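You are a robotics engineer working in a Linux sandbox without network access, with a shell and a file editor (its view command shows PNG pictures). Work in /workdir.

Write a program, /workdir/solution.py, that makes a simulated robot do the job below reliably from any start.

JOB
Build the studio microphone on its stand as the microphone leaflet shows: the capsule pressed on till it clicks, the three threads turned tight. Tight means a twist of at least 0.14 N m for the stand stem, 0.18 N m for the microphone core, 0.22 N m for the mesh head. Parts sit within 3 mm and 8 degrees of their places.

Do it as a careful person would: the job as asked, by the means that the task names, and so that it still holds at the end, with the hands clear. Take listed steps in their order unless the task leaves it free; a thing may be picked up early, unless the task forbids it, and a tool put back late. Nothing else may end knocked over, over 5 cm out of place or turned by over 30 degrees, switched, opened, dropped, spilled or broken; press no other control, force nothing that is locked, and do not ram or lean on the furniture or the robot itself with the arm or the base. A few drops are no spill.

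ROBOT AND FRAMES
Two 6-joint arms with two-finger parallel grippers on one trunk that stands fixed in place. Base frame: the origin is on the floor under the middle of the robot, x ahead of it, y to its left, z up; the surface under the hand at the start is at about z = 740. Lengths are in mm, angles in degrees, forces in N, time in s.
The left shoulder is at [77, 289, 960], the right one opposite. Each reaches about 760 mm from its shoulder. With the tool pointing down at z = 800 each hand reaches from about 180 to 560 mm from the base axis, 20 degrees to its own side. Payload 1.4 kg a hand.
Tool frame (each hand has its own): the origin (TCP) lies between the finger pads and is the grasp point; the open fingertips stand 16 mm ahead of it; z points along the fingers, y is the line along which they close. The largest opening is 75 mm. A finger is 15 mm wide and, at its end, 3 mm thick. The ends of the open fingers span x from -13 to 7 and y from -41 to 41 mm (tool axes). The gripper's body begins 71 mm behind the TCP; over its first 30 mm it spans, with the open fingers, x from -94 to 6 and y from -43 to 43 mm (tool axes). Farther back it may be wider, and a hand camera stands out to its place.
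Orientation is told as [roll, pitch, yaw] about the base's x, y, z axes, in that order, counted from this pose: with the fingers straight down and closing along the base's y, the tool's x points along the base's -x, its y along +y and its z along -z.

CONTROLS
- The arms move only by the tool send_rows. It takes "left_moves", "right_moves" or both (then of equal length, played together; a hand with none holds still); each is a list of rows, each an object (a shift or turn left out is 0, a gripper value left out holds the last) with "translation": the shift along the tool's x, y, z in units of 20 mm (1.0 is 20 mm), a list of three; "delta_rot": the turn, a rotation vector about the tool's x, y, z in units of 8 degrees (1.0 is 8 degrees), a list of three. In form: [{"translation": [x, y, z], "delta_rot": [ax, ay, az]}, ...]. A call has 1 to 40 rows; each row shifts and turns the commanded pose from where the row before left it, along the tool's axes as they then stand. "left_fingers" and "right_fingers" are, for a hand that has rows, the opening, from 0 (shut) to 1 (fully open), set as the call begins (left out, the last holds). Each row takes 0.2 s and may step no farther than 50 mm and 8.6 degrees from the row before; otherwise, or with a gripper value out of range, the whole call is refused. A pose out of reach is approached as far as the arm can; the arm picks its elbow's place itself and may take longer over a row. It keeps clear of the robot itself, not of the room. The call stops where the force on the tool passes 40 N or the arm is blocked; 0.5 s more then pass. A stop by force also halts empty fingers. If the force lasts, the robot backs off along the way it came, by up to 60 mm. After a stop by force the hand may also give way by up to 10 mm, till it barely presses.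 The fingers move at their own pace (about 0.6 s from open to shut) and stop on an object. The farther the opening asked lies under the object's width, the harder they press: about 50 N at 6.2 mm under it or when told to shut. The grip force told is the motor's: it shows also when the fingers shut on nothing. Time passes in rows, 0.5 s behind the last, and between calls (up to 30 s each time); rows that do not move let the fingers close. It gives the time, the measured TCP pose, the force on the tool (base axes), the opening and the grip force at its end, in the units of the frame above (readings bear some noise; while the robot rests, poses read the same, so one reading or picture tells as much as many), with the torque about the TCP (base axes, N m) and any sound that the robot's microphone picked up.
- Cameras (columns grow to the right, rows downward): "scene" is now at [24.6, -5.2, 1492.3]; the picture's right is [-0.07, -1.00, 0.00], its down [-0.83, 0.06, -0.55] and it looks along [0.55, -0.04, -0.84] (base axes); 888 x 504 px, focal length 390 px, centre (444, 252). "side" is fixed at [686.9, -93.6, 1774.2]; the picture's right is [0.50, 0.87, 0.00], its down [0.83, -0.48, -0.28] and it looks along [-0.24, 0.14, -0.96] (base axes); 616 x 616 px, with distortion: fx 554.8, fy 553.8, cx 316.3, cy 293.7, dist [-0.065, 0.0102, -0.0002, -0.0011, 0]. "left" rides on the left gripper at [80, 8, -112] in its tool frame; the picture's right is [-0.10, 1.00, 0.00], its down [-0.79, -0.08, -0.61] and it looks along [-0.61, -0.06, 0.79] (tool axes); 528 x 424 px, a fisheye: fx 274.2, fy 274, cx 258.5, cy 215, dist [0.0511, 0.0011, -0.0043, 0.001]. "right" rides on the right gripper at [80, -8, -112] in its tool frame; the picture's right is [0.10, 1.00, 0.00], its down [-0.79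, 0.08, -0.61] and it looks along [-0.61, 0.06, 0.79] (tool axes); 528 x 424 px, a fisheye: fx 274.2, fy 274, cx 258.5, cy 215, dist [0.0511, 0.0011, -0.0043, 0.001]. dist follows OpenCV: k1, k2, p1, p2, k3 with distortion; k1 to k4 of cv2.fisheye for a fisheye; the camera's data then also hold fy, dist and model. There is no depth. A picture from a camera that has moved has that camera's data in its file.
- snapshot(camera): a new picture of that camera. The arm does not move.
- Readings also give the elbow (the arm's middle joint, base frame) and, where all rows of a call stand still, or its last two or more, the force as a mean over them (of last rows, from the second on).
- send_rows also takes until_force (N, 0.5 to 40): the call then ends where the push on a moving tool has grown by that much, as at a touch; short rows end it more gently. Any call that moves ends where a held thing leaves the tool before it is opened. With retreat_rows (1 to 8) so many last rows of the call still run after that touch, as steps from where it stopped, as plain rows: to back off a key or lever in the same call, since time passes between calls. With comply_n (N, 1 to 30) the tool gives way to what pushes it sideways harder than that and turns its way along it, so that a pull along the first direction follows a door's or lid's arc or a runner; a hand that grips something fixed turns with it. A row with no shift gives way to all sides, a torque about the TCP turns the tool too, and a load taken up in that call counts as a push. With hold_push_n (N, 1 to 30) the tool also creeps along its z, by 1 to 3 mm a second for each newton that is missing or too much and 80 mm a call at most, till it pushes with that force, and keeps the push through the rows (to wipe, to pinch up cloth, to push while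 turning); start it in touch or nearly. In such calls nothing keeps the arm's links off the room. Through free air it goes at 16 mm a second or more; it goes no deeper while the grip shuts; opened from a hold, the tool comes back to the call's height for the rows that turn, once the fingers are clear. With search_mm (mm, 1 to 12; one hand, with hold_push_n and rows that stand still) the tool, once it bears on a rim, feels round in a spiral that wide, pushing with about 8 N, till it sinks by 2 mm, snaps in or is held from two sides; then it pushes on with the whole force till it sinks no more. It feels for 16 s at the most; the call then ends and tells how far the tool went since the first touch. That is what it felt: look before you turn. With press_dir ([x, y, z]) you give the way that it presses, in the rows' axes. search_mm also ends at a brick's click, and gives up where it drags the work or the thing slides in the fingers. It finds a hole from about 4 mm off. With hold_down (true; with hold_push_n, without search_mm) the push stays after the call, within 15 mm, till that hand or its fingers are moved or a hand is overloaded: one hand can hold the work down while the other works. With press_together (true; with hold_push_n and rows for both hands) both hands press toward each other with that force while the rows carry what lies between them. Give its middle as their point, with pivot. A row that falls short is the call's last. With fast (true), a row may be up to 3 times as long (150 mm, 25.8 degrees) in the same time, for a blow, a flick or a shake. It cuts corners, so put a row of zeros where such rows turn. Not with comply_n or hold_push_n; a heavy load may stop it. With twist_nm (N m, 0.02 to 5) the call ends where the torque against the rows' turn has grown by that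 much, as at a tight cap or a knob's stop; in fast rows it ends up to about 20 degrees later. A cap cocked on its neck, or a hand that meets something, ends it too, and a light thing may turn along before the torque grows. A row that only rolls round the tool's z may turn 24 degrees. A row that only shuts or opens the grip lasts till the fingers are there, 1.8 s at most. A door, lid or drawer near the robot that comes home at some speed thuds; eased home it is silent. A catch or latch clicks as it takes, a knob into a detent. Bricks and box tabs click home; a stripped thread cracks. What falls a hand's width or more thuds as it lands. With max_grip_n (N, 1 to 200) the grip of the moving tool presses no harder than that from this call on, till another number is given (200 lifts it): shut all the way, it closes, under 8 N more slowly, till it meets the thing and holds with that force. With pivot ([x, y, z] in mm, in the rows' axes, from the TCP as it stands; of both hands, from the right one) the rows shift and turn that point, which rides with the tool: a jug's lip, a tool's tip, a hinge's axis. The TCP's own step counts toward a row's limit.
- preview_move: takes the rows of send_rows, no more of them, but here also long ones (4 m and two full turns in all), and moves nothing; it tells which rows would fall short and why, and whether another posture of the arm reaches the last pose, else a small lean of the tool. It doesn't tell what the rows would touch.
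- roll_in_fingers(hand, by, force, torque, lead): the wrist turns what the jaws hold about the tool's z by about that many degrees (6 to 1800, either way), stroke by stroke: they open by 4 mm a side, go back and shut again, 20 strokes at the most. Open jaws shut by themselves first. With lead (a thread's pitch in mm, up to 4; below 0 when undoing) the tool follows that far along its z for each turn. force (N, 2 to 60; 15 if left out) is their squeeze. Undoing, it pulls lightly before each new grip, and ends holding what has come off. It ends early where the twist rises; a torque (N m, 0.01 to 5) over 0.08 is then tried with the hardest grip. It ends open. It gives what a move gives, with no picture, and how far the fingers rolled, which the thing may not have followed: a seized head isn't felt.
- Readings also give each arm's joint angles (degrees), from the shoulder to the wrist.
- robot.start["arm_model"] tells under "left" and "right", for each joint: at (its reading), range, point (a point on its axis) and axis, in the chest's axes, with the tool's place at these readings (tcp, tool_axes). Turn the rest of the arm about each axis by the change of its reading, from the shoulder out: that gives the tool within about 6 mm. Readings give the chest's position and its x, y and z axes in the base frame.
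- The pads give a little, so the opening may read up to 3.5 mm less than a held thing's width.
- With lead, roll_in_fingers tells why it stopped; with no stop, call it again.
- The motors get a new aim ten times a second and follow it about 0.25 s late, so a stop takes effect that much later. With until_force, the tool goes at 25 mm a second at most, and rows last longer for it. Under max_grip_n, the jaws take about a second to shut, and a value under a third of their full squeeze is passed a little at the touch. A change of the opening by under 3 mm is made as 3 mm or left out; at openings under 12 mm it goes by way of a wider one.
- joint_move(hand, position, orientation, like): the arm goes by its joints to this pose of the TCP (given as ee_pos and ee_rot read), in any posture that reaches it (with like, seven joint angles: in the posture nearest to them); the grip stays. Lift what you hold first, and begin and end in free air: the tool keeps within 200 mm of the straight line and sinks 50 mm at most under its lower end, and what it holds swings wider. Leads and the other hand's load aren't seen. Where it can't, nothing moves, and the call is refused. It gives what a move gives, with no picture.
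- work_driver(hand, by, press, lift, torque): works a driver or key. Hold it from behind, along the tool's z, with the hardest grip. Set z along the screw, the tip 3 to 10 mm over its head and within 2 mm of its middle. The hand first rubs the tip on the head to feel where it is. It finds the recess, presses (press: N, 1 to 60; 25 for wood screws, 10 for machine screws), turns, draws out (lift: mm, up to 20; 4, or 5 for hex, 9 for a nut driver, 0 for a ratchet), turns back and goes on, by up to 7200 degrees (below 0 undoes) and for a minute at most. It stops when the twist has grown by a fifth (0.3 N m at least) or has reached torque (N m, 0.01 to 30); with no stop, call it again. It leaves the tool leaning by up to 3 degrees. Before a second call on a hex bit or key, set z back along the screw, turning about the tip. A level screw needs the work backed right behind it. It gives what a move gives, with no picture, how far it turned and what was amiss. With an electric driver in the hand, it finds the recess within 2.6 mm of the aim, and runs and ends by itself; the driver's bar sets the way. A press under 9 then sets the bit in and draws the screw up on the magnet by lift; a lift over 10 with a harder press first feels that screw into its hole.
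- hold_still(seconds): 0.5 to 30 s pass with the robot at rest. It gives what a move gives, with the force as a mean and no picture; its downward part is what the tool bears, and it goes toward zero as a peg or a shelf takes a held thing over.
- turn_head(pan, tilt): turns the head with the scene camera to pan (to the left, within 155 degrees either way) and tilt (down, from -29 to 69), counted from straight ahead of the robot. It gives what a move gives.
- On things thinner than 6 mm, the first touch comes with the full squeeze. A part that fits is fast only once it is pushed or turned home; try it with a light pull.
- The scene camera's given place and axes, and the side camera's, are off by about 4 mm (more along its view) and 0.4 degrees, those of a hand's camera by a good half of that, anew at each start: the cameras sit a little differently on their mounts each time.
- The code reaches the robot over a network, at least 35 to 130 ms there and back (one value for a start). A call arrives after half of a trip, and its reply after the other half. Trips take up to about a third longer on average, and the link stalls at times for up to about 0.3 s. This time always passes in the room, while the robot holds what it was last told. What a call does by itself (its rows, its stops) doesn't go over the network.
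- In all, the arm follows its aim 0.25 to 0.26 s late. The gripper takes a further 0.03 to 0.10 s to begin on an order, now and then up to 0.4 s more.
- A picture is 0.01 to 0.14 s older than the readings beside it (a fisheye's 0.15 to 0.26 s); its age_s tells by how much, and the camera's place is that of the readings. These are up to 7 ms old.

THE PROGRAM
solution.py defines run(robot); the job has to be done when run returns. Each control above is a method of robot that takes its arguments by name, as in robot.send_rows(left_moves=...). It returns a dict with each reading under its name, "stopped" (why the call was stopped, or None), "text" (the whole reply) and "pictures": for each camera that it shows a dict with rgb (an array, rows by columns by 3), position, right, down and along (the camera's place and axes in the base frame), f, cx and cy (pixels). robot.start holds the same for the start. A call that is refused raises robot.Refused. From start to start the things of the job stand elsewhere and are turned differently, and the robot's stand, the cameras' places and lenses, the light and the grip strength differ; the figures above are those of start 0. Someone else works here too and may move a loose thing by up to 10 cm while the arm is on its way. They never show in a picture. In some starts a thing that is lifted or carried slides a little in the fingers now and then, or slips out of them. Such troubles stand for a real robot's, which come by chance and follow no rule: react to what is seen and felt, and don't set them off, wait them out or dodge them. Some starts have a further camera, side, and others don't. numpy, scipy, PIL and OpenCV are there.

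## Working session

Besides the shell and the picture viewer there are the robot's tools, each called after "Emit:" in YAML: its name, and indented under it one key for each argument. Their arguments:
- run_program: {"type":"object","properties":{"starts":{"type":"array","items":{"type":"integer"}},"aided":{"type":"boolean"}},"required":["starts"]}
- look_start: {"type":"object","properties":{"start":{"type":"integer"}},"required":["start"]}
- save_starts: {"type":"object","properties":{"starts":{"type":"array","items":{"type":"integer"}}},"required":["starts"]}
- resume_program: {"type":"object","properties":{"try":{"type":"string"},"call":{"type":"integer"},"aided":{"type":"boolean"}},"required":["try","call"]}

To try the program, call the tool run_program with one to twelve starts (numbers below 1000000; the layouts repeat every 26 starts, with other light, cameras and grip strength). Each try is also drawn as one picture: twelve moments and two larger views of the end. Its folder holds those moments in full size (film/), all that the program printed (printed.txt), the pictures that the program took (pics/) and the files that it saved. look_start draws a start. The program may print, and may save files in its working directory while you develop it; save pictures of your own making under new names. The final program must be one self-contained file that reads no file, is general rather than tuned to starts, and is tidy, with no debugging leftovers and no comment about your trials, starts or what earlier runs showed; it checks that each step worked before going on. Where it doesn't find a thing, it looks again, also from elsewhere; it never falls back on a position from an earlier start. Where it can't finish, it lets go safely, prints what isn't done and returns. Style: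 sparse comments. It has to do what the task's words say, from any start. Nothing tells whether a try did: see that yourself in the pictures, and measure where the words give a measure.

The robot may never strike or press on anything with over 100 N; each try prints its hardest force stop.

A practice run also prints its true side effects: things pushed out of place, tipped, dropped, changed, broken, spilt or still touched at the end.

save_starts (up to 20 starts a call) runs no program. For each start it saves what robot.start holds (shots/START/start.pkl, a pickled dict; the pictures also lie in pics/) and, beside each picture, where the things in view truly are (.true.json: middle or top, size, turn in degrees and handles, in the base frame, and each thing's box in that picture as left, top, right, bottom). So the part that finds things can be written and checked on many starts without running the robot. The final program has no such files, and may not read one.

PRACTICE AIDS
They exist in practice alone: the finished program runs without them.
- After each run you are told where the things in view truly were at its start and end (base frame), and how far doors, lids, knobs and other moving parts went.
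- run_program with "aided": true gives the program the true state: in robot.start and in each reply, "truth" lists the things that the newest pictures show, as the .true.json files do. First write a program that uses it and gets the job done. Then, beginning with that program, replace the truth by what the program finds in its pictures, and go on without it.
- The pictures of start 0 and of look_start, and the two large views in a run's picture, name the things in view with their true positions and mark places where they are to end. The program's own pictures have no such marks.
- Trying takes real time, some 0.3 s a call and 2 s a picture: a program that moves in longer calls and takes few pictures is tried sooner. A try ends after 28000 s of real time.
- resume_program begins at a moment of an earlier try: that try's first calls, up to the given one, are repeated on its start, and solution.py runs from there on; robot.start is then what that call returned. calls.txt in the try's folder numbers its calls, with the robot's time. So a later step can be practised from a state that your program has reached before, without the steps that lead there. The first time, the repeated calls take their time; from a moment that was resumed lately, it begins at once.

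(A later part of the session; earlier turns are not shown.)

```bash
cd /workdir && cat src/40_arm.py; cat t69.txt
```

```text
# ---------------------------------------------------------------- arms

PARK = {"left": [280, 450, 1000], "right": [280, -450, 1000]}
STIFFNESS = np.radians([80, 80, 80, 10, 10, 10])
FRICTION = np.array([0.15, 0.34, 0.22, 0.17, 0.17, 0.17])
# Past this angle of the elbow, the joints' friction reads as a large force on the tool.
STRETCHED = -57
LEVERS = np.array([8.0, 8, 7, 4, 3, 2])
SHAKE = np.outer(np.r_[0, 10:-1:-1] / 10 * (-1) ** np.arange(12), [0.45, 1.0, -0.7, 0.5, -0.45, 0.45])
FINGER_RIDGE = np.array([[5.8, 3.5, 12], [5.8, 4.2, 7.5], [5.8, 5.3, 0.7], [5.8, 7.7, -12.2], [5.8, 9.5, -17.4],
                         [5.8, 13.7, -27], [5.8, 17.2, -35.8], [5.8, 21.9, -47]])
FINGER_BACK = np.array([[-3, 0.3, 15.2], [-8.1, 0.3, 13.2], [-13.5, 0.3, 7.3], [-21.7, 0.45, -1.6], [-28.7, 0.9, -11],
                        [-36.3, 1.4, -19.9]])
CAMERA_PLACE = np.array([79.5, 7.8, -111.9])
CAMERA_AXES = np.array([[-0.0976, -0.7872, -0.609], [0.9952, -0.0771, -0.0598], [0.0001, -0.6119, 0.791]])


def finger_outline(opening):
    edges = []
    for sign in (1, -1):
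        for line, outward in ((FINGER_RIDGE, sign * Y), (FINGER_BACK, Z - 3 * sign * Y)):
            points, tangents = polyline((line + [0, opening / 2, 0]) * [1, sign, 1], 3)
            edges.append((points, tangents, np.tile(unit(outward), (len(points), 1)), np.zeros(len(points), bool)))
    return joined(edges)


class Calibration:
    """How the hand and its camera truly lie for given readings, as a Kalman filter fed by pictures."""

    OFFSET, ROOT, SAG, MOUNT, LOCAL = slice(0, 6), slice(6, 9), slice(9, 13), slice(13, 19), slice(19, 25)
    SPREAD = np.r_[1, 1, 1, 1.8, 1.8, 2, 7, 7, 5, 0.05, 0.1, 0.3, 0.3, 2.2, 2.2, 2.2, 0.3, 0.3, 0.3,
                   1.0, 1.0, 1.3, 0.25, 0.25, 0.3]
    PLAY = 0.12

    def __init__(self, chain, side):
        self.chain = chain
        self.x = np.zeros(len(self.SPREAD))
        self.x[self.SAG] = 0.02, 0.1, 0.1, 0
        self.P = np.diag(self.SPREAD ** 2)
        self.slack = 0.0
        mirror = np.array([1, 1 if side == "left" else -1, 1])
        axes = mirror[:, None] * CAMERA_AXES * [mirror[1], 1, 1]
        self.nominal_mount = pose(Rotation.from_matrix(axes).as_matrix(), CAMERA_PLACE * mirror)

    def _bend(self, q, x):
        bend = x[..., self.OFFSET].copy() + 0 * q
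        bend[..., 0] -= self.slack
        bend[..., 1:5] += x[..., self.SAG] * self.chain.gravity(q)
        return bend

    def tool(self, q, x=None):
        x = self.x if x is None else x
        return nudge(shift(x[..., self.ROOT]) @ self.chain.tool(q + self._bend(q, x)), x[..., self.LOCAL])

    def joints(self, T):
        """The readings at which the tool truly has the poses T."""
        true = self.chain.joints(shift(-self.x[self.ROOT]) @ nudge(T, -self.x[self.LOCAL]))
        return true - self._bend(np.nan_to_num(true) - self.x[self.OFFSET], self.x)

    def mount(self, x=None):
        return nudge(self.nominal_mount, (self.x if x is None else x)[..., self.MOUNT])

    def displace(self, step):
        self.x[self.LOCAL][:3] += step

    def moved(self, change):
        self.slack = np.clip(self.slack + change[0], -self.PLAY, self.PLAY)
        keep = np.ones(len(self.x))
        keep[self.LOCAL] = np.exp(-norm(change) / 40 - 0.02)
        self.x *= keep
        self.P = self.P * np.outer(keep, keep) + np.diag((1 - keep ** 2) * self.SPREAD ** 2)

    def _learn(self, view, camera, locate, least, loose=()):
        view.T = camera(self.x)
        J = step_between(view.T, camera(self.x + 0.01 * np.eye(len(self.x)))).T / 0.01
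        before = np.diag(np.r_[np.zeros(6), loose] ** 2)
        before[:6, :6] = J @ self.P @ J.T
        step, after, matched, is_loose = locate(before)
        good = matched.sum() >= least and step @ np.linalg.solve(before, step) < 40
        if good:
            gain = self.P @ J.T @ np.linalg.inv(before[:6, :6])
            self.x = self.x + gain @ step[:6]
            self.P = self.P - gain @ (before - after)[:6, :6] @ gain.T
        view.T = camera(self.x)
        return (step[6:], np.sqrt(np.trace(after[6:, 6:])), (matched & is_loose).sum()) if good else None

    def learn_mount(self, view, opening):
        return self._learn(view, self.mount, lambda spread: view.locate(
            lambda: finger_outline(opening), -view.bright, -np.inf, spread), 45)

    def learn_place(self, view, q, board, base, doubt):
        """Learns from the board's edges. Gives the base's shift, the doubt left and its edges matched, or None."""
        return self._learn(view, lambda x: self.tool(q, x) @ self.mount(x),
                           lambda spread: locate_on_board(view, board, base, spread), 30, [doubt, doubt])


class Arm:
    """One arm with its hand. Poses handed in and out are true ones; the calibration stands between."""

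    def __init__(self, robot, side, pair):
        self.robot, self.side, self.pair = robot, side, pair
        self.chain = Chain(robot.start, side)
        self.model = Calibration(self.chain, side)
        self.q, self.drag = None, np.zeros(6)
        self.shut, self.part, self.grip = False, None, None
        self.read(robot.start)
        self.command, self.home = self.q.copy(), self.chain.joints(pose(TOOL_DOWN, PARK[side]))

    def read(self, reply):
        side = self.side
        R = Rotation.from_euler("xyz", reply[side + "_ee_rot"], degrees=True).as_matrix() @ TOOL_DOWN
        q = self.chain.joints(pose(R, reply[side + "_ee_pos"]))
        if self.q is not None:
            self.model.moved(q - self.q)
        self.q, self.reply, self.opening = q, reply, reply[side + "_gripper_width"]

    @property
    def pose(self):
        return self.model.tool(self.q)

    @property
    def held_pose(self):
        return self.pose @ self.grip.H

    def run(self, commands, opening=None, **options):
        """Plays joint commands, one a row, or more where a step would be too long."""
        q = np.vstack([self.command, commands])
        if np.isnan(q).any():
            raise Trouble("a pose is out of reach")
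        steps = step_between(self.chain.tool(q[:-1]), self.chain.tool(q[1:]))
        counts = 1 + np.maximum(norm(steps[:, :3]) / 47, norm(steps[:, 3:]) / 8.2).astype(int)
        commands = np.vstack([np.linspace(a, b, n + 1)[1:] for a, b, n in zip(q, q[1:], counts)])
        if opening is not None:
            options[self.side + "_fingers"] = float(np.clip(opening / 75, 0, 1))
        for first in range(0, len(commands), 40):
            chunk = np.vstack([self.command, commands[first:first + 40]])
            poses = self.chain.tool(chunk)
            steps = inverse(poses[:-1]) @ poses[1:]
            rows = [{"translation": (D[:3, 3] / 20).tolist(), "delta_rot": (turn_vector(D[:3, :3]) / 8).tolist()}
                    for D in steps]
            self.read(self.robot.send_rows(**{self.side + "_moves": rows}, **options))
            self.command = chunk[-1]
            for change in np.diff(chunk, axis=0):
                self.drag = np.clip(self.drag + change, -FRICTION, FRICTION)
            if self.reply["stopped"] or any(key.startswith(self.side + " hand out of reach") for key in self.reply):
                self.halt()
            if self.part is not None and not self.spans(self.grip.width):
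                raise Trouble("the %s slipped in the fingers" % self.part.name)

    def halt(self):
        """After a stop either hand may have backed off, and is commanded to where it has got to."""
        last = self.reply
        rest = self.robot.hold_still(seconds=1.5)
        for arm in self.pair:
            arm.read(rest)
            arm.command = arm.q.copy()
        self.reply = last
        raise Trouble("a move of the %s hand fell short (%s)" % (self.side, last["stopped"] or "out of reach"))

    def spans(self, width):
        return max(width - 5.5, 1.5) < self.opening < width + 2.5

    def parked(self):
        return np.abs(self.q - self.home).max() < 3

    def go_home(self):
        """Goes to the parking place by the joints; the robot's command is then known exactly."""
        self.read(self.robot.joint_move(hand=self.side, position=PARK[self.side], orientation=[0, 0, 0]))
        self.command = self.home.copy()

    def follow(self, waypoints, speed=1.0):
        """Moves through joint waypoints, easing in and out and lingering at corners."""
        q = np.vstack([self.command, waypoints])
        if np.isnan(q).any():
            raise Trouble("a pose is out of reach")
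        q = np.vstack([np.linspace(a, b, int(np.abs(b - a).max()) + 2) for a, b in zip(q, q[1:])])
        poses = self.chain.tool(q)
        steps = step_between(poses[:-1], poses[1:])
        cost = np.max([norm(steps[:, :3]) / 38, norm(steps[:, 3:]) / 7.5, np.abs(np.diff(q, axis=0)).max(1) / 9], 0)
        if len(q) > 3:
            ways = unit(np.diff(q, axis=0) * LEVERS)
            cost[1:-1] += (cost[1:-1] < 1e-9) * (1 - dot(ways[:-2], ways[2:])) * speed * (norm(q[-1] - q[0]) > 5)
        time = np.r_[0, np.cumsum(cost / speed + 1e-9)]
        n = int(np.ceil(time[-1] + min(2, 2 * time[-1])))
        pace = np.minimum(1, np.minimum(np.arange(1, n + 1), np.arange(n, 0, -1)) / 2.9)
        at = np.cumsum(pace) / pace.sum() * time[-1]
        rows = np.array([np.interp(at, time, joint) for joint in q.T]).T
        self.run(np.vstack([rows, rows[-1], rows[-1]]))

    def line(self, target, speed=1.0):
        self.follow(self.model.joints(straight(self.pose, target)), speed)

    def glide(self, waypoints, speed=0.4):
        """Follows a short way with the lead that the joints' friction calls for."""
        self.follow(waypoints + np.clip(waypoints - self.q, -FRICTION, FRICTION), speed)

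    def settle(self, target, within=0.6, rounds=3, tip=np.eye(4)):
        """Brings the tip to its target. A dying shake undoes the joints' friction and shows where the command is."""
        self.command = np.clip(self.command, self.q + self.drag - 0.3, self.q + self.drag + 0.3)
        for _ in range(rounds):
            miss = step_between(self.pose @ tip, target @ tip)
            if norm(miss[:2]) < within and abs(miss[2]) < 0.7 + within and norm(miss[3:]) < 1:
                break
            self.run(self.model.joints(target) + SHAKE)
            self.drag, self.command = np.zeros(6), 0.4 * self.command + 0.6 * self.q

    def lean(self, q, force, torque=(0, 0, 0)):
        """The lead of the command with which the tool exerts this force (N) and torque (N m)."""
        return self.chain.jacobian(q).T @ np.r_[np.degrees(force) / 1000, torque] / STIFFNESS

    def effort(self):
        """The likeliest force and torque that the tool exerts, from how far the joints trail their command."""
        A = self.chain.jacobian(self.q).T * np.r_[np.degrees([1e-3] * 3), 1, 1, 1]
        usual, noise = np.diag([3, 3, 5, 0.12, 0.12, 0.6]) ** 2, np.diag(0.2 * STIFFNESS) ** 2
        trail = self.command - self.q - self.drag
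        return usual @ A.T @ np.linalg.solve(A @ usual @ A.T + noise, STIFFNESS * trail)

    def fingers(self, opening):
        if abs(opening - self.opening) > 3:
            self.run([self.command] * (2 + int(abs(opening - self.opening) / 15)), opening)

    def squeeze(self, force, width):
        self.shut = True
        self.run([self.command] * 6, 0, max_grip_n=force)
        if not self.spans(width):
            raise Trouble("a grip on %.0f mm closed to %.0f mm" % (width, self.opening))

    def take(self, part, grip):
        H = inverse(self.pose) @ part.pose
        self.squeeze(part.squeeze, grip.width)
        self.part, self.grip = part, squared(H, grip)
        part.pose, part.held = None, True

    def release(self):
        """Stops pushing, then opens the fingers a little."""
        part, self.part, self.shut = self.part, None, False
        if part is not None:
            part.held, part.released = False, self.held_pose
        opening = max(self.opening, self.grip.width if part else 0) + 2 * MARGIN + 1.5
        with suppress(Trouble):
            self.follow([self.q], 0.5)
        self.fingers(min(75, opening))

    def snapshot(self):
        return View(self.robot.snapshot(camera=self.side)["pictures"][self.side])

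    def gap(self, q, solids, opening=None):
        """Clearance of the forearm and the hand at the joint angles q (n, 6): as it is, or empty and so far open."""
        balls = hand_balls(self.opening if opening is None else opening)
        if opening is None and self.part is not None:
            balls = np.vstack([balls, np.pad(carry(self.grip.H, self.part.points), [(0, 0), (0, 1)])])
        shoulder, elbow, fourth, centre, _ = self.chain.links(q)
        T, motor = self.model.tool(q), self.chain.motor(q)
        links = np.stack([fourth, (2 * fourth + elbow) / 3, (centre + 2 * motor) / 3, motor], 1)
        upper = shoulder[:, None] + np.linspace(-0.2, 1, 7)[:, None] * (elbow - shoulder)[:, None]
        own = norm(upper - carry(T, [CAMERA_PLACE * [1, 0, 1]])).min(1) - 88
        return np.min([clearance(carry(T, balls[:, :3]), balls[:, 3], solids),
                       clearance(links, np.array([55.0, 55, 44, 44]), solids), np.where(own < 0, own, np.inf)], 0)

    def solids(self):
        """The arm as it stands, for the other one to keep clear of."""
        shoulder, elbow, fourth, centre, _ = self.chain.links(self.q)
        T, half = self.pose, self.opening / 2
        load = [] if self.part is None else self.part.solids(self.held_pose, 10)
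        return [rod(shoulder, elbow, 45), rod(elbow, fourth, 50), rod(fourth, centre, 40),
                rod(centre, self.chain.motor(self.q), 35),
                box(T, [-94, -48, -200], [8, 48, -56], 10), box(T, [8, -20, -140], [105, 20, -95], 10),
                box(T, [-65, -half - 22, -56], [7, half + 22, -20], 10),
                box(T, [-32, -half - 8, -20], [7, half + 8, 16], 10)] + load

    def _raised(self, q):
        """Postures that lift the hand from q, drawing it back or tipping it up where the arm is too short."""
        T, found = self.model.tool(q), []
        back, tip = grid(np.arange(0, 161, 20.0), np.arange(0, 41, 5.0))
        order = np.argsort(back + 3 * tip)
        steps = np.c_[-np.outer(back, heading(q[0])), -np.outer(tip, heading(q[0] + 90))][order]
        for up, drawn in ((25, 0), (50, 0), (90, 0), (150, 20), (220, 60), (40, 50), (120, 130), (260, 160)):
            options = self.model.joints(nudge(T, steps + np.r_[up * Z - drawn * heading(q[0]), 0, 0, 0]))
            found += list(options[self.chain.room(options) > 2][:1])
        return found

    def _escape(self, q, solids):
        """Postures that lead from q, step by step, to more room, and on upward from there."""
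        draw, found = np.random.default_rng(0), [q]
        for _ in range(5):
            ways = found[-1] + np.linspace(0, 35, 6)[:, None, None] * unit(draw.normal(size=(120, 6))) / LEVERS
            gaps = self.gap(ways.reshape(-1, 6), solids).reshape(6, -1)
            gain = (gaps[-1] - gaps[0]) * (gaps.min(0) >= gaps[0]) * (self.chain.room(ways[-1]) > 1)
            if gaps[0, 0] > 30 or gain.max() < 1:
                break
            found.append(ways[-1, gain.argmax()])
        return found[1:] + self._raised(found[-1]) * (len(found) > 1)

    def route(self, goal, solids):
        """Joint waypoints that lead to goal clear of the solids: the shortest way through a few drawn postures."""
        ends = np.array([self.q, goal])
        tight = self.gap(ends, solids)

        def free(q, margin):
            away = norm((q[:, None] - ends) * LEVERS)
            return self.gap(q, solids) > np.minimum(margin, (tight - 0.7 + away / 6).min(1))

        draw = np.random.default_rng(0)
        seeds = np.array([q for end in ends for q in self._raised(end) + self._escape(end, solids)] + list(ends))
        share = draw.random((500, 1))
        drawn = share * draw.choice(seeds, 500) + (1 - share) * draw.choice(seeds, 500)
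        drawn += draw.normal(size=(500, 6)) * [4, 12, 10, 14, 10, 10] - [0, 8, 0, 8, 0, 0]
        drawn = drawn[self.chain.room(drawn) > 3]
        for margin in (28, 15, 5):
            nodes = np.vstack([ends, seeds[:-2][free(seeds[:-2], margin)], drawn[free(drawn, margin + 8)][:70]])
            lengths, sound = norm((nodes[:, None] - nodes) * LEVERS) + 30, set()
            for _ in range(250):
                before = dijkstra(lengths, indices=1, return_predecessors=True)[1]
                if before[0] < 0:
                    break
                path = [0]
                while path[-1] != 1:
                    path.append(before[path[-1]])
                for a, b in set(zip(path, path[1:])) - sound:
                    if free(np.linspace(nodes[a], nodes[b], int(lengths[a, b] / 5)), margin).all():
                        sound.add((a, b))
                    else:
                        lengths[a, b] = lengths[b, a] = np.inf
                if sound.issuperset(zip(path, path[1:])):
                    return nodes[path[1:]]
        raise Trouble("the %s hand has no free way" % self.side)

    def way_out(self, T, height, solids):
        """Joint waypoints, from T on, that draw the hand clear within the plane of its pads, upward if it can."""
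        closing, best, merit = T[:3, 1], None, 0
        up, home = (unit(way - dot(way, closing) * closing)
                    for way in (Z, unit((self.chain.root - T[:3, 3]) * [1, 1, 0])))
        back = unit(-T[:3, 2] + dot(T[:3, 2], up) * up)
        ways = [up, up + 0.3 * home, up + 0.5 * back, up + 0.7 * home, up + 1.2 * back, 1.2 * back + 0.3 * up,
                -1.2 * T[:3, 2]]
        share = np.linspace(0, 1, int(height / 3) + 2)[:, None]
        for tip, way in itertools.product((0, 8, -8, 18, -18), ways):
            q = self.model.joints(nudge(T, share * np.r_[height * way, tip * closing]))
            room = self.chain.room(q)
            q = q[np.minimum.accumulate(room) > np.clip(room[0] - 0.3, -2, 0.5)]
            gaps = self.gap(q, solids)
            q = q[np.minimum.accumulate(gaps) > np.minimum(gaps[:1], 6) - 1]
            score = len(q) / len(share) + (len(q) > 0 and (self.part is not None or gaps[len(q) - 1] > 10))
            score -= 0.1 * (len(q) > 0 and q[-1, 2] < min(q[0, 2] - 1, STRETCHED))
            if score > merit:
                best, merit = q, score
            if merit == 2:
                break
        if best is None:
            raise Trouble("a pose is out of reach")
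        return best

    def vantage(self, point, distance, solids, screens, shun=None, rise=52):
        """Joint angles for a look at point past the screens, and its cost; across the sight from shun, if given."""
        side, up, low, far = grid(np.arange(0, 360, 15.0), np.arange(5, 81, 10.0), np.array([-10.0, 2, 14, 26]),
                                  np.array([1, 1.25, 1.6, 2.1]))
        sight = aim(side, 90 - up)[..., 2]
        R = aim(side, 90 - up + low - 37.7)
        q = self.model.joints(pose(R, point - (distance * far)[:, None] * sight - R @ self.model.mount()[:3, 3]))
        cost = norm(q - self.q) / 150 + np.abs(up - rise) / 25 + np.abs(low - 12) / 25 + 2.5 * np.log(far)
        cost += np.maximum(0, 1 - self.chain.room(q) / 15)
        if shun is not None:
            cost += 4 * np.cos(np.radians(side - bearing(point - shun))) ** 2
        keep = np.flatnonzero(self.chain.room(q) > 4)
        keep = keep[self.gap(q[keep], solids) > 18]
        if not len(keep):
            return None, np.inf
        rays = point - (np.linspace(0.12, 1, 36) * distance * far[keep, None])[..., None] * sight[keep, None]
        free = clearance(rays, np.zeros(36), [screen._replace(pad=0) for screen in screens])
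        cost = cost[keep] + np.clip(14 - free, 0, 20) / 3
        return q[keep[cost.argmin()]], cost.min()
```

```bash
cd /workdir && cat src/30_parts.py src/35_room.py; cat t68.py t69.py
```

```text
# ---------------------------------------------------------------- parts

# A cylinder (half: radius, half height) or a box (three half sizes), and the room to leave round it.
Solid = namedtuple("Solid", "T half pad")
# A stretch of wall to grip, the turn about the part's axis that sets it square to the pads, and how far
# past that axis the fingertips may go.
Band = namedtuple("Band", "radius low high spin depth", defaults=[0, np.inf])

# Means and spreads of red over green, blue over green, brightness (logs, against the board) and graininess.
LOOKS = {
    "hole": [(0.32, -0.10, -1.2, 0.7), (0.07, 0.12, 0.7, 0.7)],
    "black": [(0.29, -0.02, -1.2, 0.8), (0.08, 0.11, 0.4, 0.55)],
    "metal": [(0.29, -0.06, -0.27, 0.7), (0.08, 0.08, 0.35, 0.65)],
    "mesh": [(0.29, -0.02, -0.27, 1.15), (0.06, 0.06, 0.33, 0.5)],
    "works": [(0.28, -0.06, -0.6, 0.9), (0.14, 0.2, 0.6, 0.7)],
    "red": [(1.42, -0.05, -0.6, 0.4), (0.25, 0.08, 0.42, 0.6)],
    "blue": [(-0.11, 0.46, -0.6, 0.6), (0.16, 0.15, 0.38, 0.7)],
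    "beige": [(0.31, -0.10, 0.03, 0.05), (0.04, 0.05, 0.36, 0.4)],
    "gold": [(0.26, -0.75, -0.7, 0.6), (0.13, 0.45, 0.5, 0.6)],
    "white": [(0.28, 0.0, 0.6, 0.3), (0.04, 0.06, 0.35, 0.7)]}

# A face that is seen at a flatter slope than this shows no edges of its own.
GRAZING = 0.03


def box(T, low, high, pad=0):
    low, high = np.array(low, float), np.array(high, float)
    return Solid(T @ shift((low + high) / 2), (high - low) / 2, pad)


def corners(solid):
    if len(solid.half) == 3:
        return carry(solid.T, combinations(*[np.linspace(-h, h, 2 + int(h / 12)) for h in solid.half]))
    rim = solid.half[0] * heading(np.arange(0, 360, 24.0))
    heights = np.linspace(-1, 1, 2 + int(solid.half[1] / 12)) * solid.half[1]
    return carry(solid.T, np.vstack([rim + z * Z for z in heights]))


class Round:
    """A turned shape. Its profile runs from the middle of the underside to that of the top, as (r, z, look)."""

    def __init__(self, *profile, T=pose(), pad=0):
        points = np.array([(0, 0)] + [corner[:2] for corner in profile], float)
        self.T, self.sides = T, [(a, b, corner[2]) for a, b, corner in zip(points, points[1:], profile)]
        walls = [(a[0], a[1], b[1]) for a, b, _ in self.sides if a[0] == b[0]]
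        runs = [list(run) for _, run in itertools.groupby(walls, lambda wall: wall[0])]
        self.bands = [Band(run[0][0], run[0][1], run[-1][2]) for run in runs]
        self.solids = [Solid(T @ shift([0, 0, (low + high) / 2]), (r, (high - low) / 2), pad)
                       for r, low, high, *_ in self.bands]

    def surface(self, spacing):
        """Points on the surface, their normals scaled by area, and their looks."""
        rings = []
        for a, b, look in self.sides:
            rows = max(1, round(norm(b - a) / spacing))
            for k in range(rows if look else 0):
                (r, z), (dr, dz) = a + (b - a) * (k + 0.5) / rows, (b - a) / rows
                n = max(4, round(2 * np.pi * r / spacing))
                out = heading((np.arange(n) + k / 2) * 360 / n)
                rings.append((carry(self.T, r * out + z * Z), rotate(self.T, dz * out - dr * Z) * 2 * np.pi * r / n,
                              np.full(n, list(LOOKS).index(look))))
        return joined(rings)

    def outline(self, eye, spacing):
        """Points on the edges that face the eye, and the piece of edge that each stands for."""
        eye, edges = carry(inverse(self.T), [eye])[0], []
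        for (a, b, _), (_, c, _) in zip(self.sides, self.sides[1:]):
            n = max(8, round(2 * np.pi * b[0] / spacing))
            out = heading(np.arange(n) * 360 / n)
            points = b[0] * out + b[1] * Z
            seen = np.any([dot(dz * out - dr * Z, unit(eye - points)) > GRAZING for dr, dz in unit(np.array([b - a, c - b]))], 0)
            edges.append((points[seen], np.cross(Z, out[seen]) * 2 * np.pi * b[0] / n))
        for r, low, high, *_ in self.bands:
            for sign in (1, -1) if norm(eye[:2]) > r else ():
                out = r * heading(bearing(eye) + sign * np.degrees(np.arccos(r / norm(eye[:2]))))
                edges.append(polyline([out + low * Z, out + high * Z], spacing))
        points, pieces = joined(edges)
        return carry(self.T, points), rotate(self.T, pieces)


class Block:
    """A box, with the same methods as a turned shape."""

    def __init__(self, low, high, look):
        self.ends, self.look = np.array([low, high], float), list(LOOKS).index(look)
        self.solids = [box(pose(), low, high)]

    def surface(self, spacing):
        size, faces = self.ends[1] - self.ends[0], []
        for axis, end in itertools.product(range(3), (0, 1)):
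            shares = [[end] if k == axis else (np.arange(n) + 0.5) / n for k, n in enumerate(np.ceil(size / spacing))]
            points = self.ends[0] + combinations(*shares) * size
            normal = (2 * end - 1) * np.eye(3)[axis] * size.prod() / size[axis] / len(points)
            faces.append((points, np.tile(normal, (len(points), 1)), np.full(len(points), self.look)))
        return joined(faces)

    def outline(self, eye, spacing):
        facing, edges = np.array([eye < self.ends[0], eye > self.ends[1]]), []
        for axis, i, j in itertools.product(range(3), (0, 1), (0, 1)):
            if facing[i, axis - 1] or facing[j, axis - 2]:
                ends = self.ends.copy()
                ends[:, axis - 1], ends[:, axis - 2] = self.ends[i, axis - 1], self.ends[j, axis - 2]
                edges.append(polyline(ends, spacing))
        return joined(edges)


class Part:
    """A part of the job; pose is where it is believed to lie, None while that is unknown or it is held.

    seat is its place on the stand's base. It has to be lined up at entry and passes what stands there at over;
    it comes to rest at play, from where it is screwed or pressed down. All three are heights over the seat.
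    """

    def __init__(self, name, shapes, seat=(0, 0, 0), entry=0, over=0, play=0, squeeze=30, bands=None, either_way=False):
        self.name, self.shapes, self.seat = name, shapes, shift(seat)
        self.entry, self.over, self.play = entry, max(entry, over), play
        self.squeeze, self.either_way, self.round = squeeze, either_way, len(shapes) == 1
        self.spins = np.arange(0, 360, 5.0) if self.round else np.zeros(1)
        self.bands = bands or [band for band in shapes[0].bands if band.radius > 10]
        self.points = np.vstack([corners(solid) for solid in self.solids(pose())])
        self.radius, self.height = norm(self.points[:, :2]).max(), self.points[:, 2].max()
        self.size = np.hypot(self.radius, self.height / 2)
        self.hull = np.vstack([self.points, joined([shape.surface(4) for shape in shapes])[0]])
        self.skin = joined([shape.surface(np.sqrt(self.radius * min(self.height, 50)) / 5) for shape in shapes])
        self.pose, self.doubt, self.held, self.fitted = None, 0, False, False
        self.turned, self.clicked, self.released = 0, False, None

    def outline(self, eye, spacing):
        return joined([shape.outline(eye, spacing) for shape in self.shapes])

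    def solids(self, T=None, pad=0):
        T = self.pose if T is None else T
        return [Solid(T @ solid.T, solid.half, solid.pad + pad) for shape in self.shapes for solid in shape.solids]

    def middle(self, T=None):
        T = self.pose if T is None else T
        return T[..., :3, 3] + T[..., :3, 2] * self.height / 2

    def around(self, middle, axis):
        return axis_pose(middle - unit(axis) * self.height / 2, axis)

    def flipped(self, T):
        return T @ swing(self.height / 2 * Z, X, 180)

    def lowest(self, T):
        """Height of the lowest point under the poses T."""
        lows = []
        for place, half, _ in self.solids(T):
            up = np.abs(place[..., 2, :3])
            up = up if len(half) == 3 else np.stack([norm(up[..., :2]), up[..., 2]], -1)
            lows.append(place[..., 2, 3] - up @ half)
        return np.min(lows, 0)

    def rest(self, T, board):
        """The poses T (n, 4, 4), raised or lowered till the part touches the ground."""
        local = inverse(board) @ T
        beyond, _, above, below = relief(self.middle(local)[:, :2])
        lift = np.where(beyond < 0, above, below) - self.lowest(local)
        edge = np.abs(beyond) < self.size
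        points = carry(local[edge], self.hull)
        lift[edge] = (level(points) - points[..., 2]).max(1)
        return shift(np.outer(lift, Z)) @ T


def make_parts():
    """The stand's base, then the other parts in the leaflet's order."""
    return [
        Part("stand base", [Round((72, 0, "black"), (72, 14, "black"), (19, 14, "black"), (12, 22, "black"),
                                  (4.6, 22, "black"), (4.6, 33, "metal"), (0, 33, "metal")),
                            Block([-63.5, -14, 14], [-44.5, 14, 30], "metal"),
                            Block([-57, -6.5, 29.9], [-51, 6.5, 30], "hole")]),
        Part("stand stem", [Round((5, 0, "hole"), (12, 0, "metal"), (12, 42, "metal"), (4.5, 42, "metal"),
                                  (4.5, 62, "metal"), (0, 62, "metal"))],
             (0, 0, 22), entry=11, play=5),
        Part("rubber damper", [Round((4.8, 0, None), (16.8, 0, "red"), (16.8, 10, "red"), (4.8, 10, "red"),
                                     (0, 10, None))],
             (0, 0, 64), entry=20, squeeze=20, either_way=True),
        Part("microphone core", [Round((5.5, 0, "hole"), (21.8, 0, "black"), (21.8, 18, "black"), (17.5, 18, "black"),
                                       (17.5, 68, "works"), (17.5, 82, "metal"), (2.7, 82, "metal"), (2.7, 91, "gold"),
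                                       (0, 91, "gold"))],
             (0, 0, 74.5), entry=9.5, play=4),
        Part("sleeve", [Round((18.2, 0, "hole"), (22, 0, "beige"), (22, 48, "beige"), (18.2, 48, "beige"),
                              (0, 48, "hole"))],
             (0, 0, 92.5), entry=64, over=73, squeeze=20, either_way=True),
        Part("trim ring", [Round((18.4, 0, None), (22.8, 0, "blue"), (22.8, 9, "blue"), (18.4, 9, "blue"),
                                 (0, 9, None))],
             (0, 0, 140.5), entry=16, over=25, squeeze=20, either_way=True),
        Part("capsule", [Round((2.7, 0, "hole"), (12.5, 0, "gold"), (12.5, 19.7, "gold"), (9.8, 20, "gold"),
                               (0, 20, "white"))],
             (0, 0, 157), entry=8.5, play=1.5),
        Part("mesh head", [Round((18.5, 0, "hole"), (22.5, 0, "metal"), (22.5, 11.7, "metal"), (22.5, 45, "mesh"),
                                 (20.2, 46, "metal"), (0, 46, "mesh"))],
             (0, 0, 149), entry=7.5, over=28, play=5, squeeze=25),
        Part("pop shield", [Block([-2.5, -6, 0], [2.5, 6, 21], "metal"), Block([-3.5, -7, 21], [3.5, 7, 127], "black"),
                            Round((30.5, 0, "black"), (36.8, 0, "black"), (36.8, 7, "black"), (30.5, 7, "black"),
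                                  (0, 7, "black"), T=pose(about(Y, 90), [-3.5, 0, 163]), pad=10)],
             (-54, 0, 14), entry=16,
             bands=[Band(4 if spin % 180 else 7, 40, 92, spin) for spin in range(0, 360, 90)]
             + [Band(7, 60, 112, depth=2.8)])]


# ---------------------------------------------------------------- keeping clear

# Through a finger: z, the pad's back edge in x (its front edge is at PAD_FRONT), the thickness.
FINGER = np.array([[14.7, -8, 3.2], [7, -13.5, 4.2], [-1.5, -22, 5.5], [-14, -31, 8.3], [-26, -40, 13.3],
                   [-43, -65, 20], [-60, -90, 26]])
PAD_FRONT = 7.0
# The room between each open pad and the part.
MARGIN = 6.5


def hand_balls(opening):
    """The hand as balls (x, y, z, radius) in the tool's frame."""
    balls = []
    for z, back, thickness in FINGER:
        r = thickness / 2
        count = 2 + int((PAD_FRONT - back - thickness) / max(8, 1.4 * r))
        balls += [(x, sign * (opening / 2 + r), z, r)
                  for x in np.linspace(back + r, PAD_FRONT - r, count) for sign in (1, -1)]
    balls += [(x, y, -87, 17) for x in (-80, -56, -32, -8) for y in (-30, 0, 30)]
    balls += [(-44, 0, -125, 42), (-44, 0, -166, 45), (15, 0, -125, 12), (40, 0, -124, 12), (62, 0, -122, 14),
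              (86, -9, -120, 21), (86, 9, -120, 21)]
    return np.array(balls, float)


def hand_pieces(opening):
    """Corner points of the two fingers and the body, in the tool's frame."""
    finger = np.array([(x, opening / 2 + y, z) for z, back, thickness in FINGER
                       for x in (back, PAD_FRONT) for y in (0, thickness)])
    body = combinations(np.linspace(-94, 8, 4), np.linspace(-50, 50, 5), [-56, -100, -160])
    return finger, finger * [1, -1, 1], body


def gaps(points, solid):
    """Signed distances of points from a solid."""
    q = np.abs((points - solid.T[:3, 3]) @ solid.T[:3, :3])
    if len(solid.half) == 2:
        q = np.stack([np.hypot(q[..., 0], q[..., 1]), q[..., 2]], -1)
    q = q - solid.half
    return norm(np.maximum(q, 0)) + np.minimum(q.max(-1), 0) - solid.pad


def clearance(centres, radii, solids, enough=40.0):
    """The least gap of each set of balls (n, m, 3) to the solids, up to enough."""
    least = np.full(len(centres), enough)
    middle = (centres.max(1) + centres.min(1)) / 2
    size = (norm(centres - middle[:, None]) + radii).max(1)
    for solid in solids:
        near = gaps(middle, solid) - size < least
        if near.any():
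            least[near] = np.minimum(least[near], (gaps(centres[near], solid) - radii).min(1))
    return least


def rod(a, b, radius):
    return Solid(axis_pose((a + b) / 2, b - a), (radius, norm(b - a) / 2 + 0.7 * radius), 14)


def floors(board):
    return [box(board, [-900, -1500, -300], [900, 1500, TABLE_Z - BOARD_Z]),
            box(board, [*-BOARD_HALF, -50], [*BOARD_HALF, 0])]


def keep_out(board):
    """The space that the robot's own stand, the board's peg and other people's things take up."""
    return [box(pose(), [-400, -470, 0], [172, 470, 866], 8), box(board, [-65, 135, -5], [-55, 145, 8], 2),
            box(board, [340, -1500, -50], [900, 1500, 280], 5), box(board, [-125, -1500, -50], [125, -335, 32], 3),
            box(board, [125, -1500, -50], [900, -335, 65], 3), box(board, [-900, 640, -50], [900, 1500, 150], 5)]
from rp import *
import copy as cp, multiprocessing as mp
R,J0=boot(59,125,0); J=J0; L=J.layout; core=L.parts[2]; l,r=J.arms
def parked(a): a.model.moved(a.home-a.q); a.q=a.home.copy()
for p in L.parts[:1]: p.pose=L.seat(p); p.fitted=True; p.doubt=0
R.stage(J,'205_right',38); R.stage(J,'206_left',70); J.watch([r,l],L.parts[0],L.parts[0].pose)
parked(l)
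for f,o in ('214_right',38),('217_right',46.6): J.look(R.stage(J,f,o))
for p in L.parts[:2]: p.pose=L.seat(p); p.fitted=True; p.doubt=0
R.stage(J,'251_right',48); R.stage(J,'252_left',70); J.watch([r,l],L.parts[1],L.parts[1].pose)
parked(r); v=J.look(R.stage(J,'260_left',70)); parked(l); v=J.look(R.stage(J,'266_right',56.6)); core.pose=None
G=[g for g in grips_of(core) if g.width>40 and 50<=g.lean<=65 and g.cost<.6]
TRUE={274:(-9,-3,14.7),281:(-1.1,-3.5,10.6),286:(-2.2,-3,10.6),290:(1,-3,12.7),307:(1,1,4.7),310:(0,.5,12.6),315:(-7.5,-4,13.5),329:(-5,-1,10),333:(-6,-1,10.5),339:(-9.5,-4.5,12),351:(-7.3,-2.5,10),354:(-8.5,-3.5,11.3),367:(-5.3,-2,10),402:(-8,-3,17),408:(-16,-11,12),414:(-13,-9,12),420:(-28,-15,5.7),428:(-21.5,-14,1.7),431:(-21,-14,5.7)}
def one(k):
    rng=np.random.default_rng(k); out='%d:'%k
    r.model.x[13:16]+=rng.normal(size=3)*1.0; l.model.x[13:16]+=rng.normal(size=3)*.5
    for seq in ([274,281,286,290,307,310,315,333,354],[402,408,414,420,431]):
        g=G[rng.integers(len(G))]; r.part=core; core.held=True; r.grip=g._replace(H=shift(rng.normal(size=3)*[1.5,0,1.5])@g.H); out+=' |L%d'%g.lean
        for n in seq:
            R.stage(J,'%d_right'%n,42.3); R.stage(J,'%d_left'%(n+1),70)
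            try: e=J.gauge(r)[:3,3]-L.seat(core)[:3,3]-TRUE[n]; out+=' %.0f,%.0f,%.0f'%(e@[.86,.5,0],e@[-.5,.86,0],e[2])
            except Trouble as e: out+=' X'
    return out
if __name__=='__main__':
    with mp.Pool(2,maxtasksperchild=1) as P:
        for o in P.imap(one,range(int(sys.argv[1]))): print(o.replace('-0','0'),flush=True)
from dev import *
import mic,glob,multiprocessing as mp
P={p.name:p for p in make_parts()}
class H: pass
def load(d,unmask):
    vs=[]; part=P[d['name']]; hands=[]
    for w,o in zip(d['views'],(None,70)):
        h=H(); h.pose=w['T0']@inverse(Calibration(None,w['side']).nominal_mount); h.opening=o; hands.append(h)
    hands[0].opening={'microphone core':33.7,'pop shield':12}.get(part.name,2*part.bands[0].radius-1.3)
    if part.name=='microphone core' and norm((inverse(hands[0].pose)@d['T'])[:3,3])<22: hands[0].opening=42.3
    B=H(); B.arms=hands
    for k,w in enumerate(d['views']):
        v=View(w['raw']); v.T=w['T0']; v.white=w['white']; old=(np.unpackbits(w['covered'])[:v.green.size].reshape(v.green.shape)*255).astype(np.uint8)
        far=Bench.cover(B,v)&~Bench.cover(B,v,hands[0]); keep=Bench.cover(B,v,hands[0])
        v.covered=old; v.T=w['T']; weigh_looks(v,d['board'],[],part.solids(d['T']))
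        if k and unmask: v.covered=old&~(cv2.dilate(far,np.ones((7,7)))&~keep)
        vs.append(v)
    return vs,hands[0].pose
VAR=eval(sys.argv[1])
def one(f):
    out=[]
    for i,d in enumerate(pickle.load(open(f,'rb'))):
        if not d['held'] or len(d['views'])<2 or i%int(sys.argv[2]): continue
        part=P[d['name']]; t=d['truth'].get(NAMES[part.name]); b=d['truth'].get(NAMES['stand base'])
        if t['tilt']>30: continue
        below=[s for n,T in d['stack'].items() if n!=part.name for s in P[n].solids(T)]; row=[]
        for unmask,graze,prior,lat in VAR:
            vs,hp=load(d,unmask); mic.GRAZING,mic.PRIOR=graze,prior; sp=d['spread'].copy(); sp[1]=lat
            fd=fit_free(vs,part,d['T'],d['side'],below,sp,SLIPS)
            e=part.middle(fd.pose)-d['base'][:3,3]-(np.array(t['centre'])-[*b['centre'][:2],752]); y=unit(hp[:3,1]*[1,1,0])
            row.append([e@np.cross(y,Z),e@y,e[2],angle_between(fd.pose[:3,2],Z)-t['tilt'],fd.edges])
        out.append((f,d['call'],part.name,np.array(row)))
    return out
if __name__=='__main__':
    with mp.Pool(2) as Q: R=sum(Q.map(one,sorted(glob.glob('runs/05[24]_start*/dump.pkl')),1),[])
    pickle.dump(R,open('t69.pkl','wb')); np.set_printoptions(precision=2)
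    for n in list(P)[1:]:
        A=np.array([r[3] for r in R if r[2]==n]); print(n,len(A))
        for k,v in enumerate(VAR): print('   ',v,'rms',np.sqrt((A[:,k,:4]**2).mean(0)),'max',np.abs(A[:,k,:4]).max(0),'e',np.percentile(A[:,k,4],[0,50]))
```

```bash
cd /workdir && cat pic.py; ls runs/059_start125/; ls runs/059_start125/pics | awk -F_ '{print $1"_"$2}' | grep png | sed 's/.png//' | tr '\n' ' '; cat runs/059_start125/printed.txt; cat runs/059_start127/printed.txt
```

```text
import sys,glob,cv2,numpy as np,re
# pic.py RUN START call call ... -> pics/a.png (pictures of these snapshot calls)
d=glob.glob(f'runs/{int(sys.argv[1]):03d}_start{sys.argv[2]}')[0]
snaps=[int(l.split()[0]) for l in open(d+'/calls.txt') if 'snapshot' in l]
fs=sorted((f for f in glob.glob(d+'/pics/*.png') if not f.split('/')[-1].startswith('000')),key=lambda f:int(f.split('/')[-1].split('_')[0]))
assert len(fs)==len(snaps),(len(fs),len(snaps))
ims=[]
for c in map(int,sys.argv[3:]):
    k=max(i for i,s in enumerate(snaps) if s<=c); im=cv2.imread(fs[k])
    im=cv2.resize(im,(747,424))[:,110:638] if 'scene' in fs[k] else im[::-1,::-1]
    im=(255*(im/255.)**.75).astype(np.uint8).copy(); cv2.putText(im,'%d %s'%(snaps[k],fs[k].split('/')[-1]),(30,20),0,.6,(0,255,255),2); ims.append(im)
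n=min(3,len(ims))
while len(ims)%n: ims.append(ims[0]*0)
cv2.imwrite('pics/a.png',np.vstack([np.hstack(ims[i:i+n]) for i in range(0,len(ims),n)]))
calls.txt
film
film.png
pics
printed.txt
solution.py
000_left 000_right 000_scene 000_side 004_scene 005_scene 008_left 010_left 015_right 018_right 024_left 028_left 038_left 048_left 051_left 062_left 063_right 068_left 069_right 075_left 076_right 085_right 205_right 206_left 212_scene 214_right 217_right 225_right 226_left 232_right 233_left 245_right 246_left 251_right 252_left 258_scene 260_left 266_right 274_right 275_left 281_right 282_left 286_right 287_left 290_right 291_left 307_right 308_left 310_right 311_left 315_right 316_left 329_right 330_left 333_right 334_left 339_right 340_left 351_right 352_left 354_right 355_left 367_right 368_left 375_right 388_scene 390_right 392_right 402_right 403_left 408_right 409_left 414_right 415_left 420_right 421_left 428_right 429_left 431_right 432_left 437_right 438_left 455_left 456_right 461_scene 462_scene 464_left 466_left 468_left 470_left 472_left 474_left 478_right 480_right 482_right 484_right 489_right 492_right 508_scene 509_scene 511_left 513_left 515_left 517_left 519_left 521_left 525_right 527_right 529_right 531_right 536_right 538_right 546_right 555_right 558_right 566_right 575_right 577_right 586_right 594_right 596_right 604_right 605_left 610_right 611_left 617_right 618_left 623_right 624_left 632_right 633_left 640_right 658_left 659_right 664_scene 666_right 669_right 676_right 685_right 688_right 698_right 707_right 709_right 717_right 718_left 723_right 724_left 728_right 729_left 732_right 733_left 736_right 737_left 739_right 740_left 745_right 746_left 749_right 750_left 752_right 753_left 758_right 759_left 764_right 765_left 773_right 790_left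 791_right 796_scene 797_scene 799_left 801_left 803_left 805_left 807_left 809_left 813_right 815_right 817_right 819_right 822_scene 824_left 826_left 828_left 830_left 832_left 834_left 838_right 840_right 842_right 844_right 847_scene 849_left 851_left 853_left 855_left 857_left 859_left 863_right 865_right 867_right 869_right 872_scene 874_left 876_left 878_left 880_left 882_left 884_left 888_right 890_right 892_right 894_right 897_scene 899_left 901_left 903_left 905_left 907_left 909_left 913_right 915_right 917_right 919_right Trouble with the microphone core: the microphone core doesn't enter.
Trouble with the microphone core: a move of the right hand fell short (stopped in row 6 (right hand): the arm was blocked; the commanded pose is now the measured one).
Trouble with the microphone core: a move of the right hand fell short (stopped in row 13 (right hand): the held thing left the tool; the commanded pose is now the measured one).
Trouble with the microphone core: a grip on 35 mm closed to 0 mm.
Trouble with the microphone core: a grip on 35 mm closed to 0 mm.
Trouble with the microphone core: the microphone core is not to be found.
Not done: the microphone core could not be fitted. Still to fit: microphone core, sleeve, trim ring, capsule, mesh head, pop shield.
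Trouble with the stand stem: a move of the left hand fell short (stopped in row 1 (left hand): the held thing left the tool; the commanded pose is now the measured one).
Trouble with the sleeve: a grip on 44 mm closed to 5 mm.
Trouble with the sleeve: the sleeve is not to be found.
The microphone is built.
```

```bash
cd /workdir && sed -n 520,760p runs/059_start125/calls.txt | cut -c1-150 | awk 'NR%1==0' | grep -v snapshot | cut -c1-130 | head -120
```

```text
520 1294.1 s send_rows
521 1295.2 s send_rows
522 1297.4 s send_rows
523 1301.6 s send_rows
525 1313.8 s send_rows
527 1319.4 s send_rows
528 1322.4 s send_rows
529 1323.9 s send_rows
530 1326.9 s send_rows
531 1329.2 s send_rows
532 1331.4 s send_rows
533 1337.9 s send_rows
535 1340.1 s send_rows
536 1343.1 s send_rows
537 1344.6 s send_rows
538 1345.8 s send_rows
539 1346.9 s send_rows
540 1349.1 s send_rows
541 1354.0 s send_rows
543 1360.7 s send_rows
545 1364.9 s send_rows
546 1367.9 s send_rows
547 1369.4 s send_rows
548 1371.8 s send_rows
549 1373.7 s send_rows
550 1377.5 s send_rows
551 1381.8 s send_rows
554 1385.2 s send_rows
555 1388.2 s send_rows
556 1391.1 s send_rows
557 1394.1 s send_rows
560 1397.5 s send_rows
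561 1400.5 s send_rows
562 1403.4 s send_rows
563 1406.4 s send_rows
566 1409.8 s send_rows
567 1412.8 s send_rows
568 1415.7 s send_rows
569 1418.7 s send_rows
572 1421.9 s send_rows
573 1424.9 s send_rows
574 1430.2 s send_rows
575 1431.8 s send_rows
576 1434.7 s send_rows
577 1437.7 s send_rows
578 1440.6 s send_rows
581 1444.5 s send_rows
582 1445.7 s send_rows
583 1448.0 s send_rows
584 1452.8 s send_rows
585 1453.5 s joint_move
586 1456.4 s send_rows
588 1458.9 s send_rows
589 1461.8 s send_rows
590 1463.6 s send_rows
591 1466.5 s send_rows
592 1469.9 s send_rows
593 1473.5 s send_rows
594 1474.6 s send_rows
595 1475.8 s send_rows
596 1478.3 s send_rows
597 1482.4 s send_rows
598 1483.1 s joint_move
599 1483.9 s joint_move
600 1484.6 s joint_move
601 1489.9 s send_rows
602 1491.8 s send_rows
603 1495.4 s send_rows
606 1502.0 s send_rows
607 1502.7 s joint_move
608 1506.1 s send_rows
609 1506.9 s joint_move
611 1516.7 s send_rows
613 1525.1 s send_rows
614 1528.4 s send_rows
616 1534.6 s send_rows
617 1535.9 s send_rows
618 1538.9 s send_rows
619 1541.2 s send_rows
620 1543.6 s send_rows
621 1549.9 s send_rows
623 1552.1 s send_rows
624 1555.1 s send_rows
625 1556.6 s send_rows
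626 1559.6 s send_rows
627 1560.7 s send_rows
628 1562.0 s send_rows
629 1564.2 s send_rows
630 1567.4 s send_rows
632 1574.5 s send_rows
633 1581.5 s send_rows
635 1586.7 s send_rows
636 1589.7 s send_rows
637 1591.2 s send_rows
638 1594.2 s send_rows
639 1597.1 s send_rows
640 1599.5 s send_rows
641 1601.6 s send_rows
642 1608.1 s send_rows
644 1610.3 s send_rows
645 1613.3 s send_rows
646 1614.8 s send_rows
647 1617.8 s send_rows
648 1618.9 s send_rows
649 1620.0 s send_rows
650 1622.4 s send_rows
651 1627.4 s send_rows
653 1632.4 s send_rows
655 1636.9 s send_rows
656 1639.9 s send_rows
657 1641.4 s send_rows
658 1643.8 s send_rows
659 1645.9 s send_rows
660 1650.7 s send_rows
661 1655.0 s send_rows
664 1658.5 s send_rows
665 1661.5 s send_rows
666 1664.4 s send_rows
667 1667.4 s send_rows
670 1671.4 s send_rows
```

```bash
cd /workdir && grep snapshot runs/059_start125/calls.txt | awk '$1>535 && $1<830{printf "%s ",$1}'; echo; python3 pic.py 59 125 552 553 558 559 564 565 570 571 579 580 587 604; cat t69.txt
```

```text
542 544 552 553 558 559 564 565 570 571 579 580 587 604 605 610 612 615 622 631 634 643 652 654 662 663 668 669 672 673 676 677 680 681 683 684 689 690 693 694 696 697 702 703 708 709 716 733 734 739 740 742 744 746 748 750 752 756 758 760 762 765 767 769 771 773 775 777 781 783 785 787 790 792 794 796 798 800 802 806 808 810 812 815 817 819 821 823 825 827 
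```

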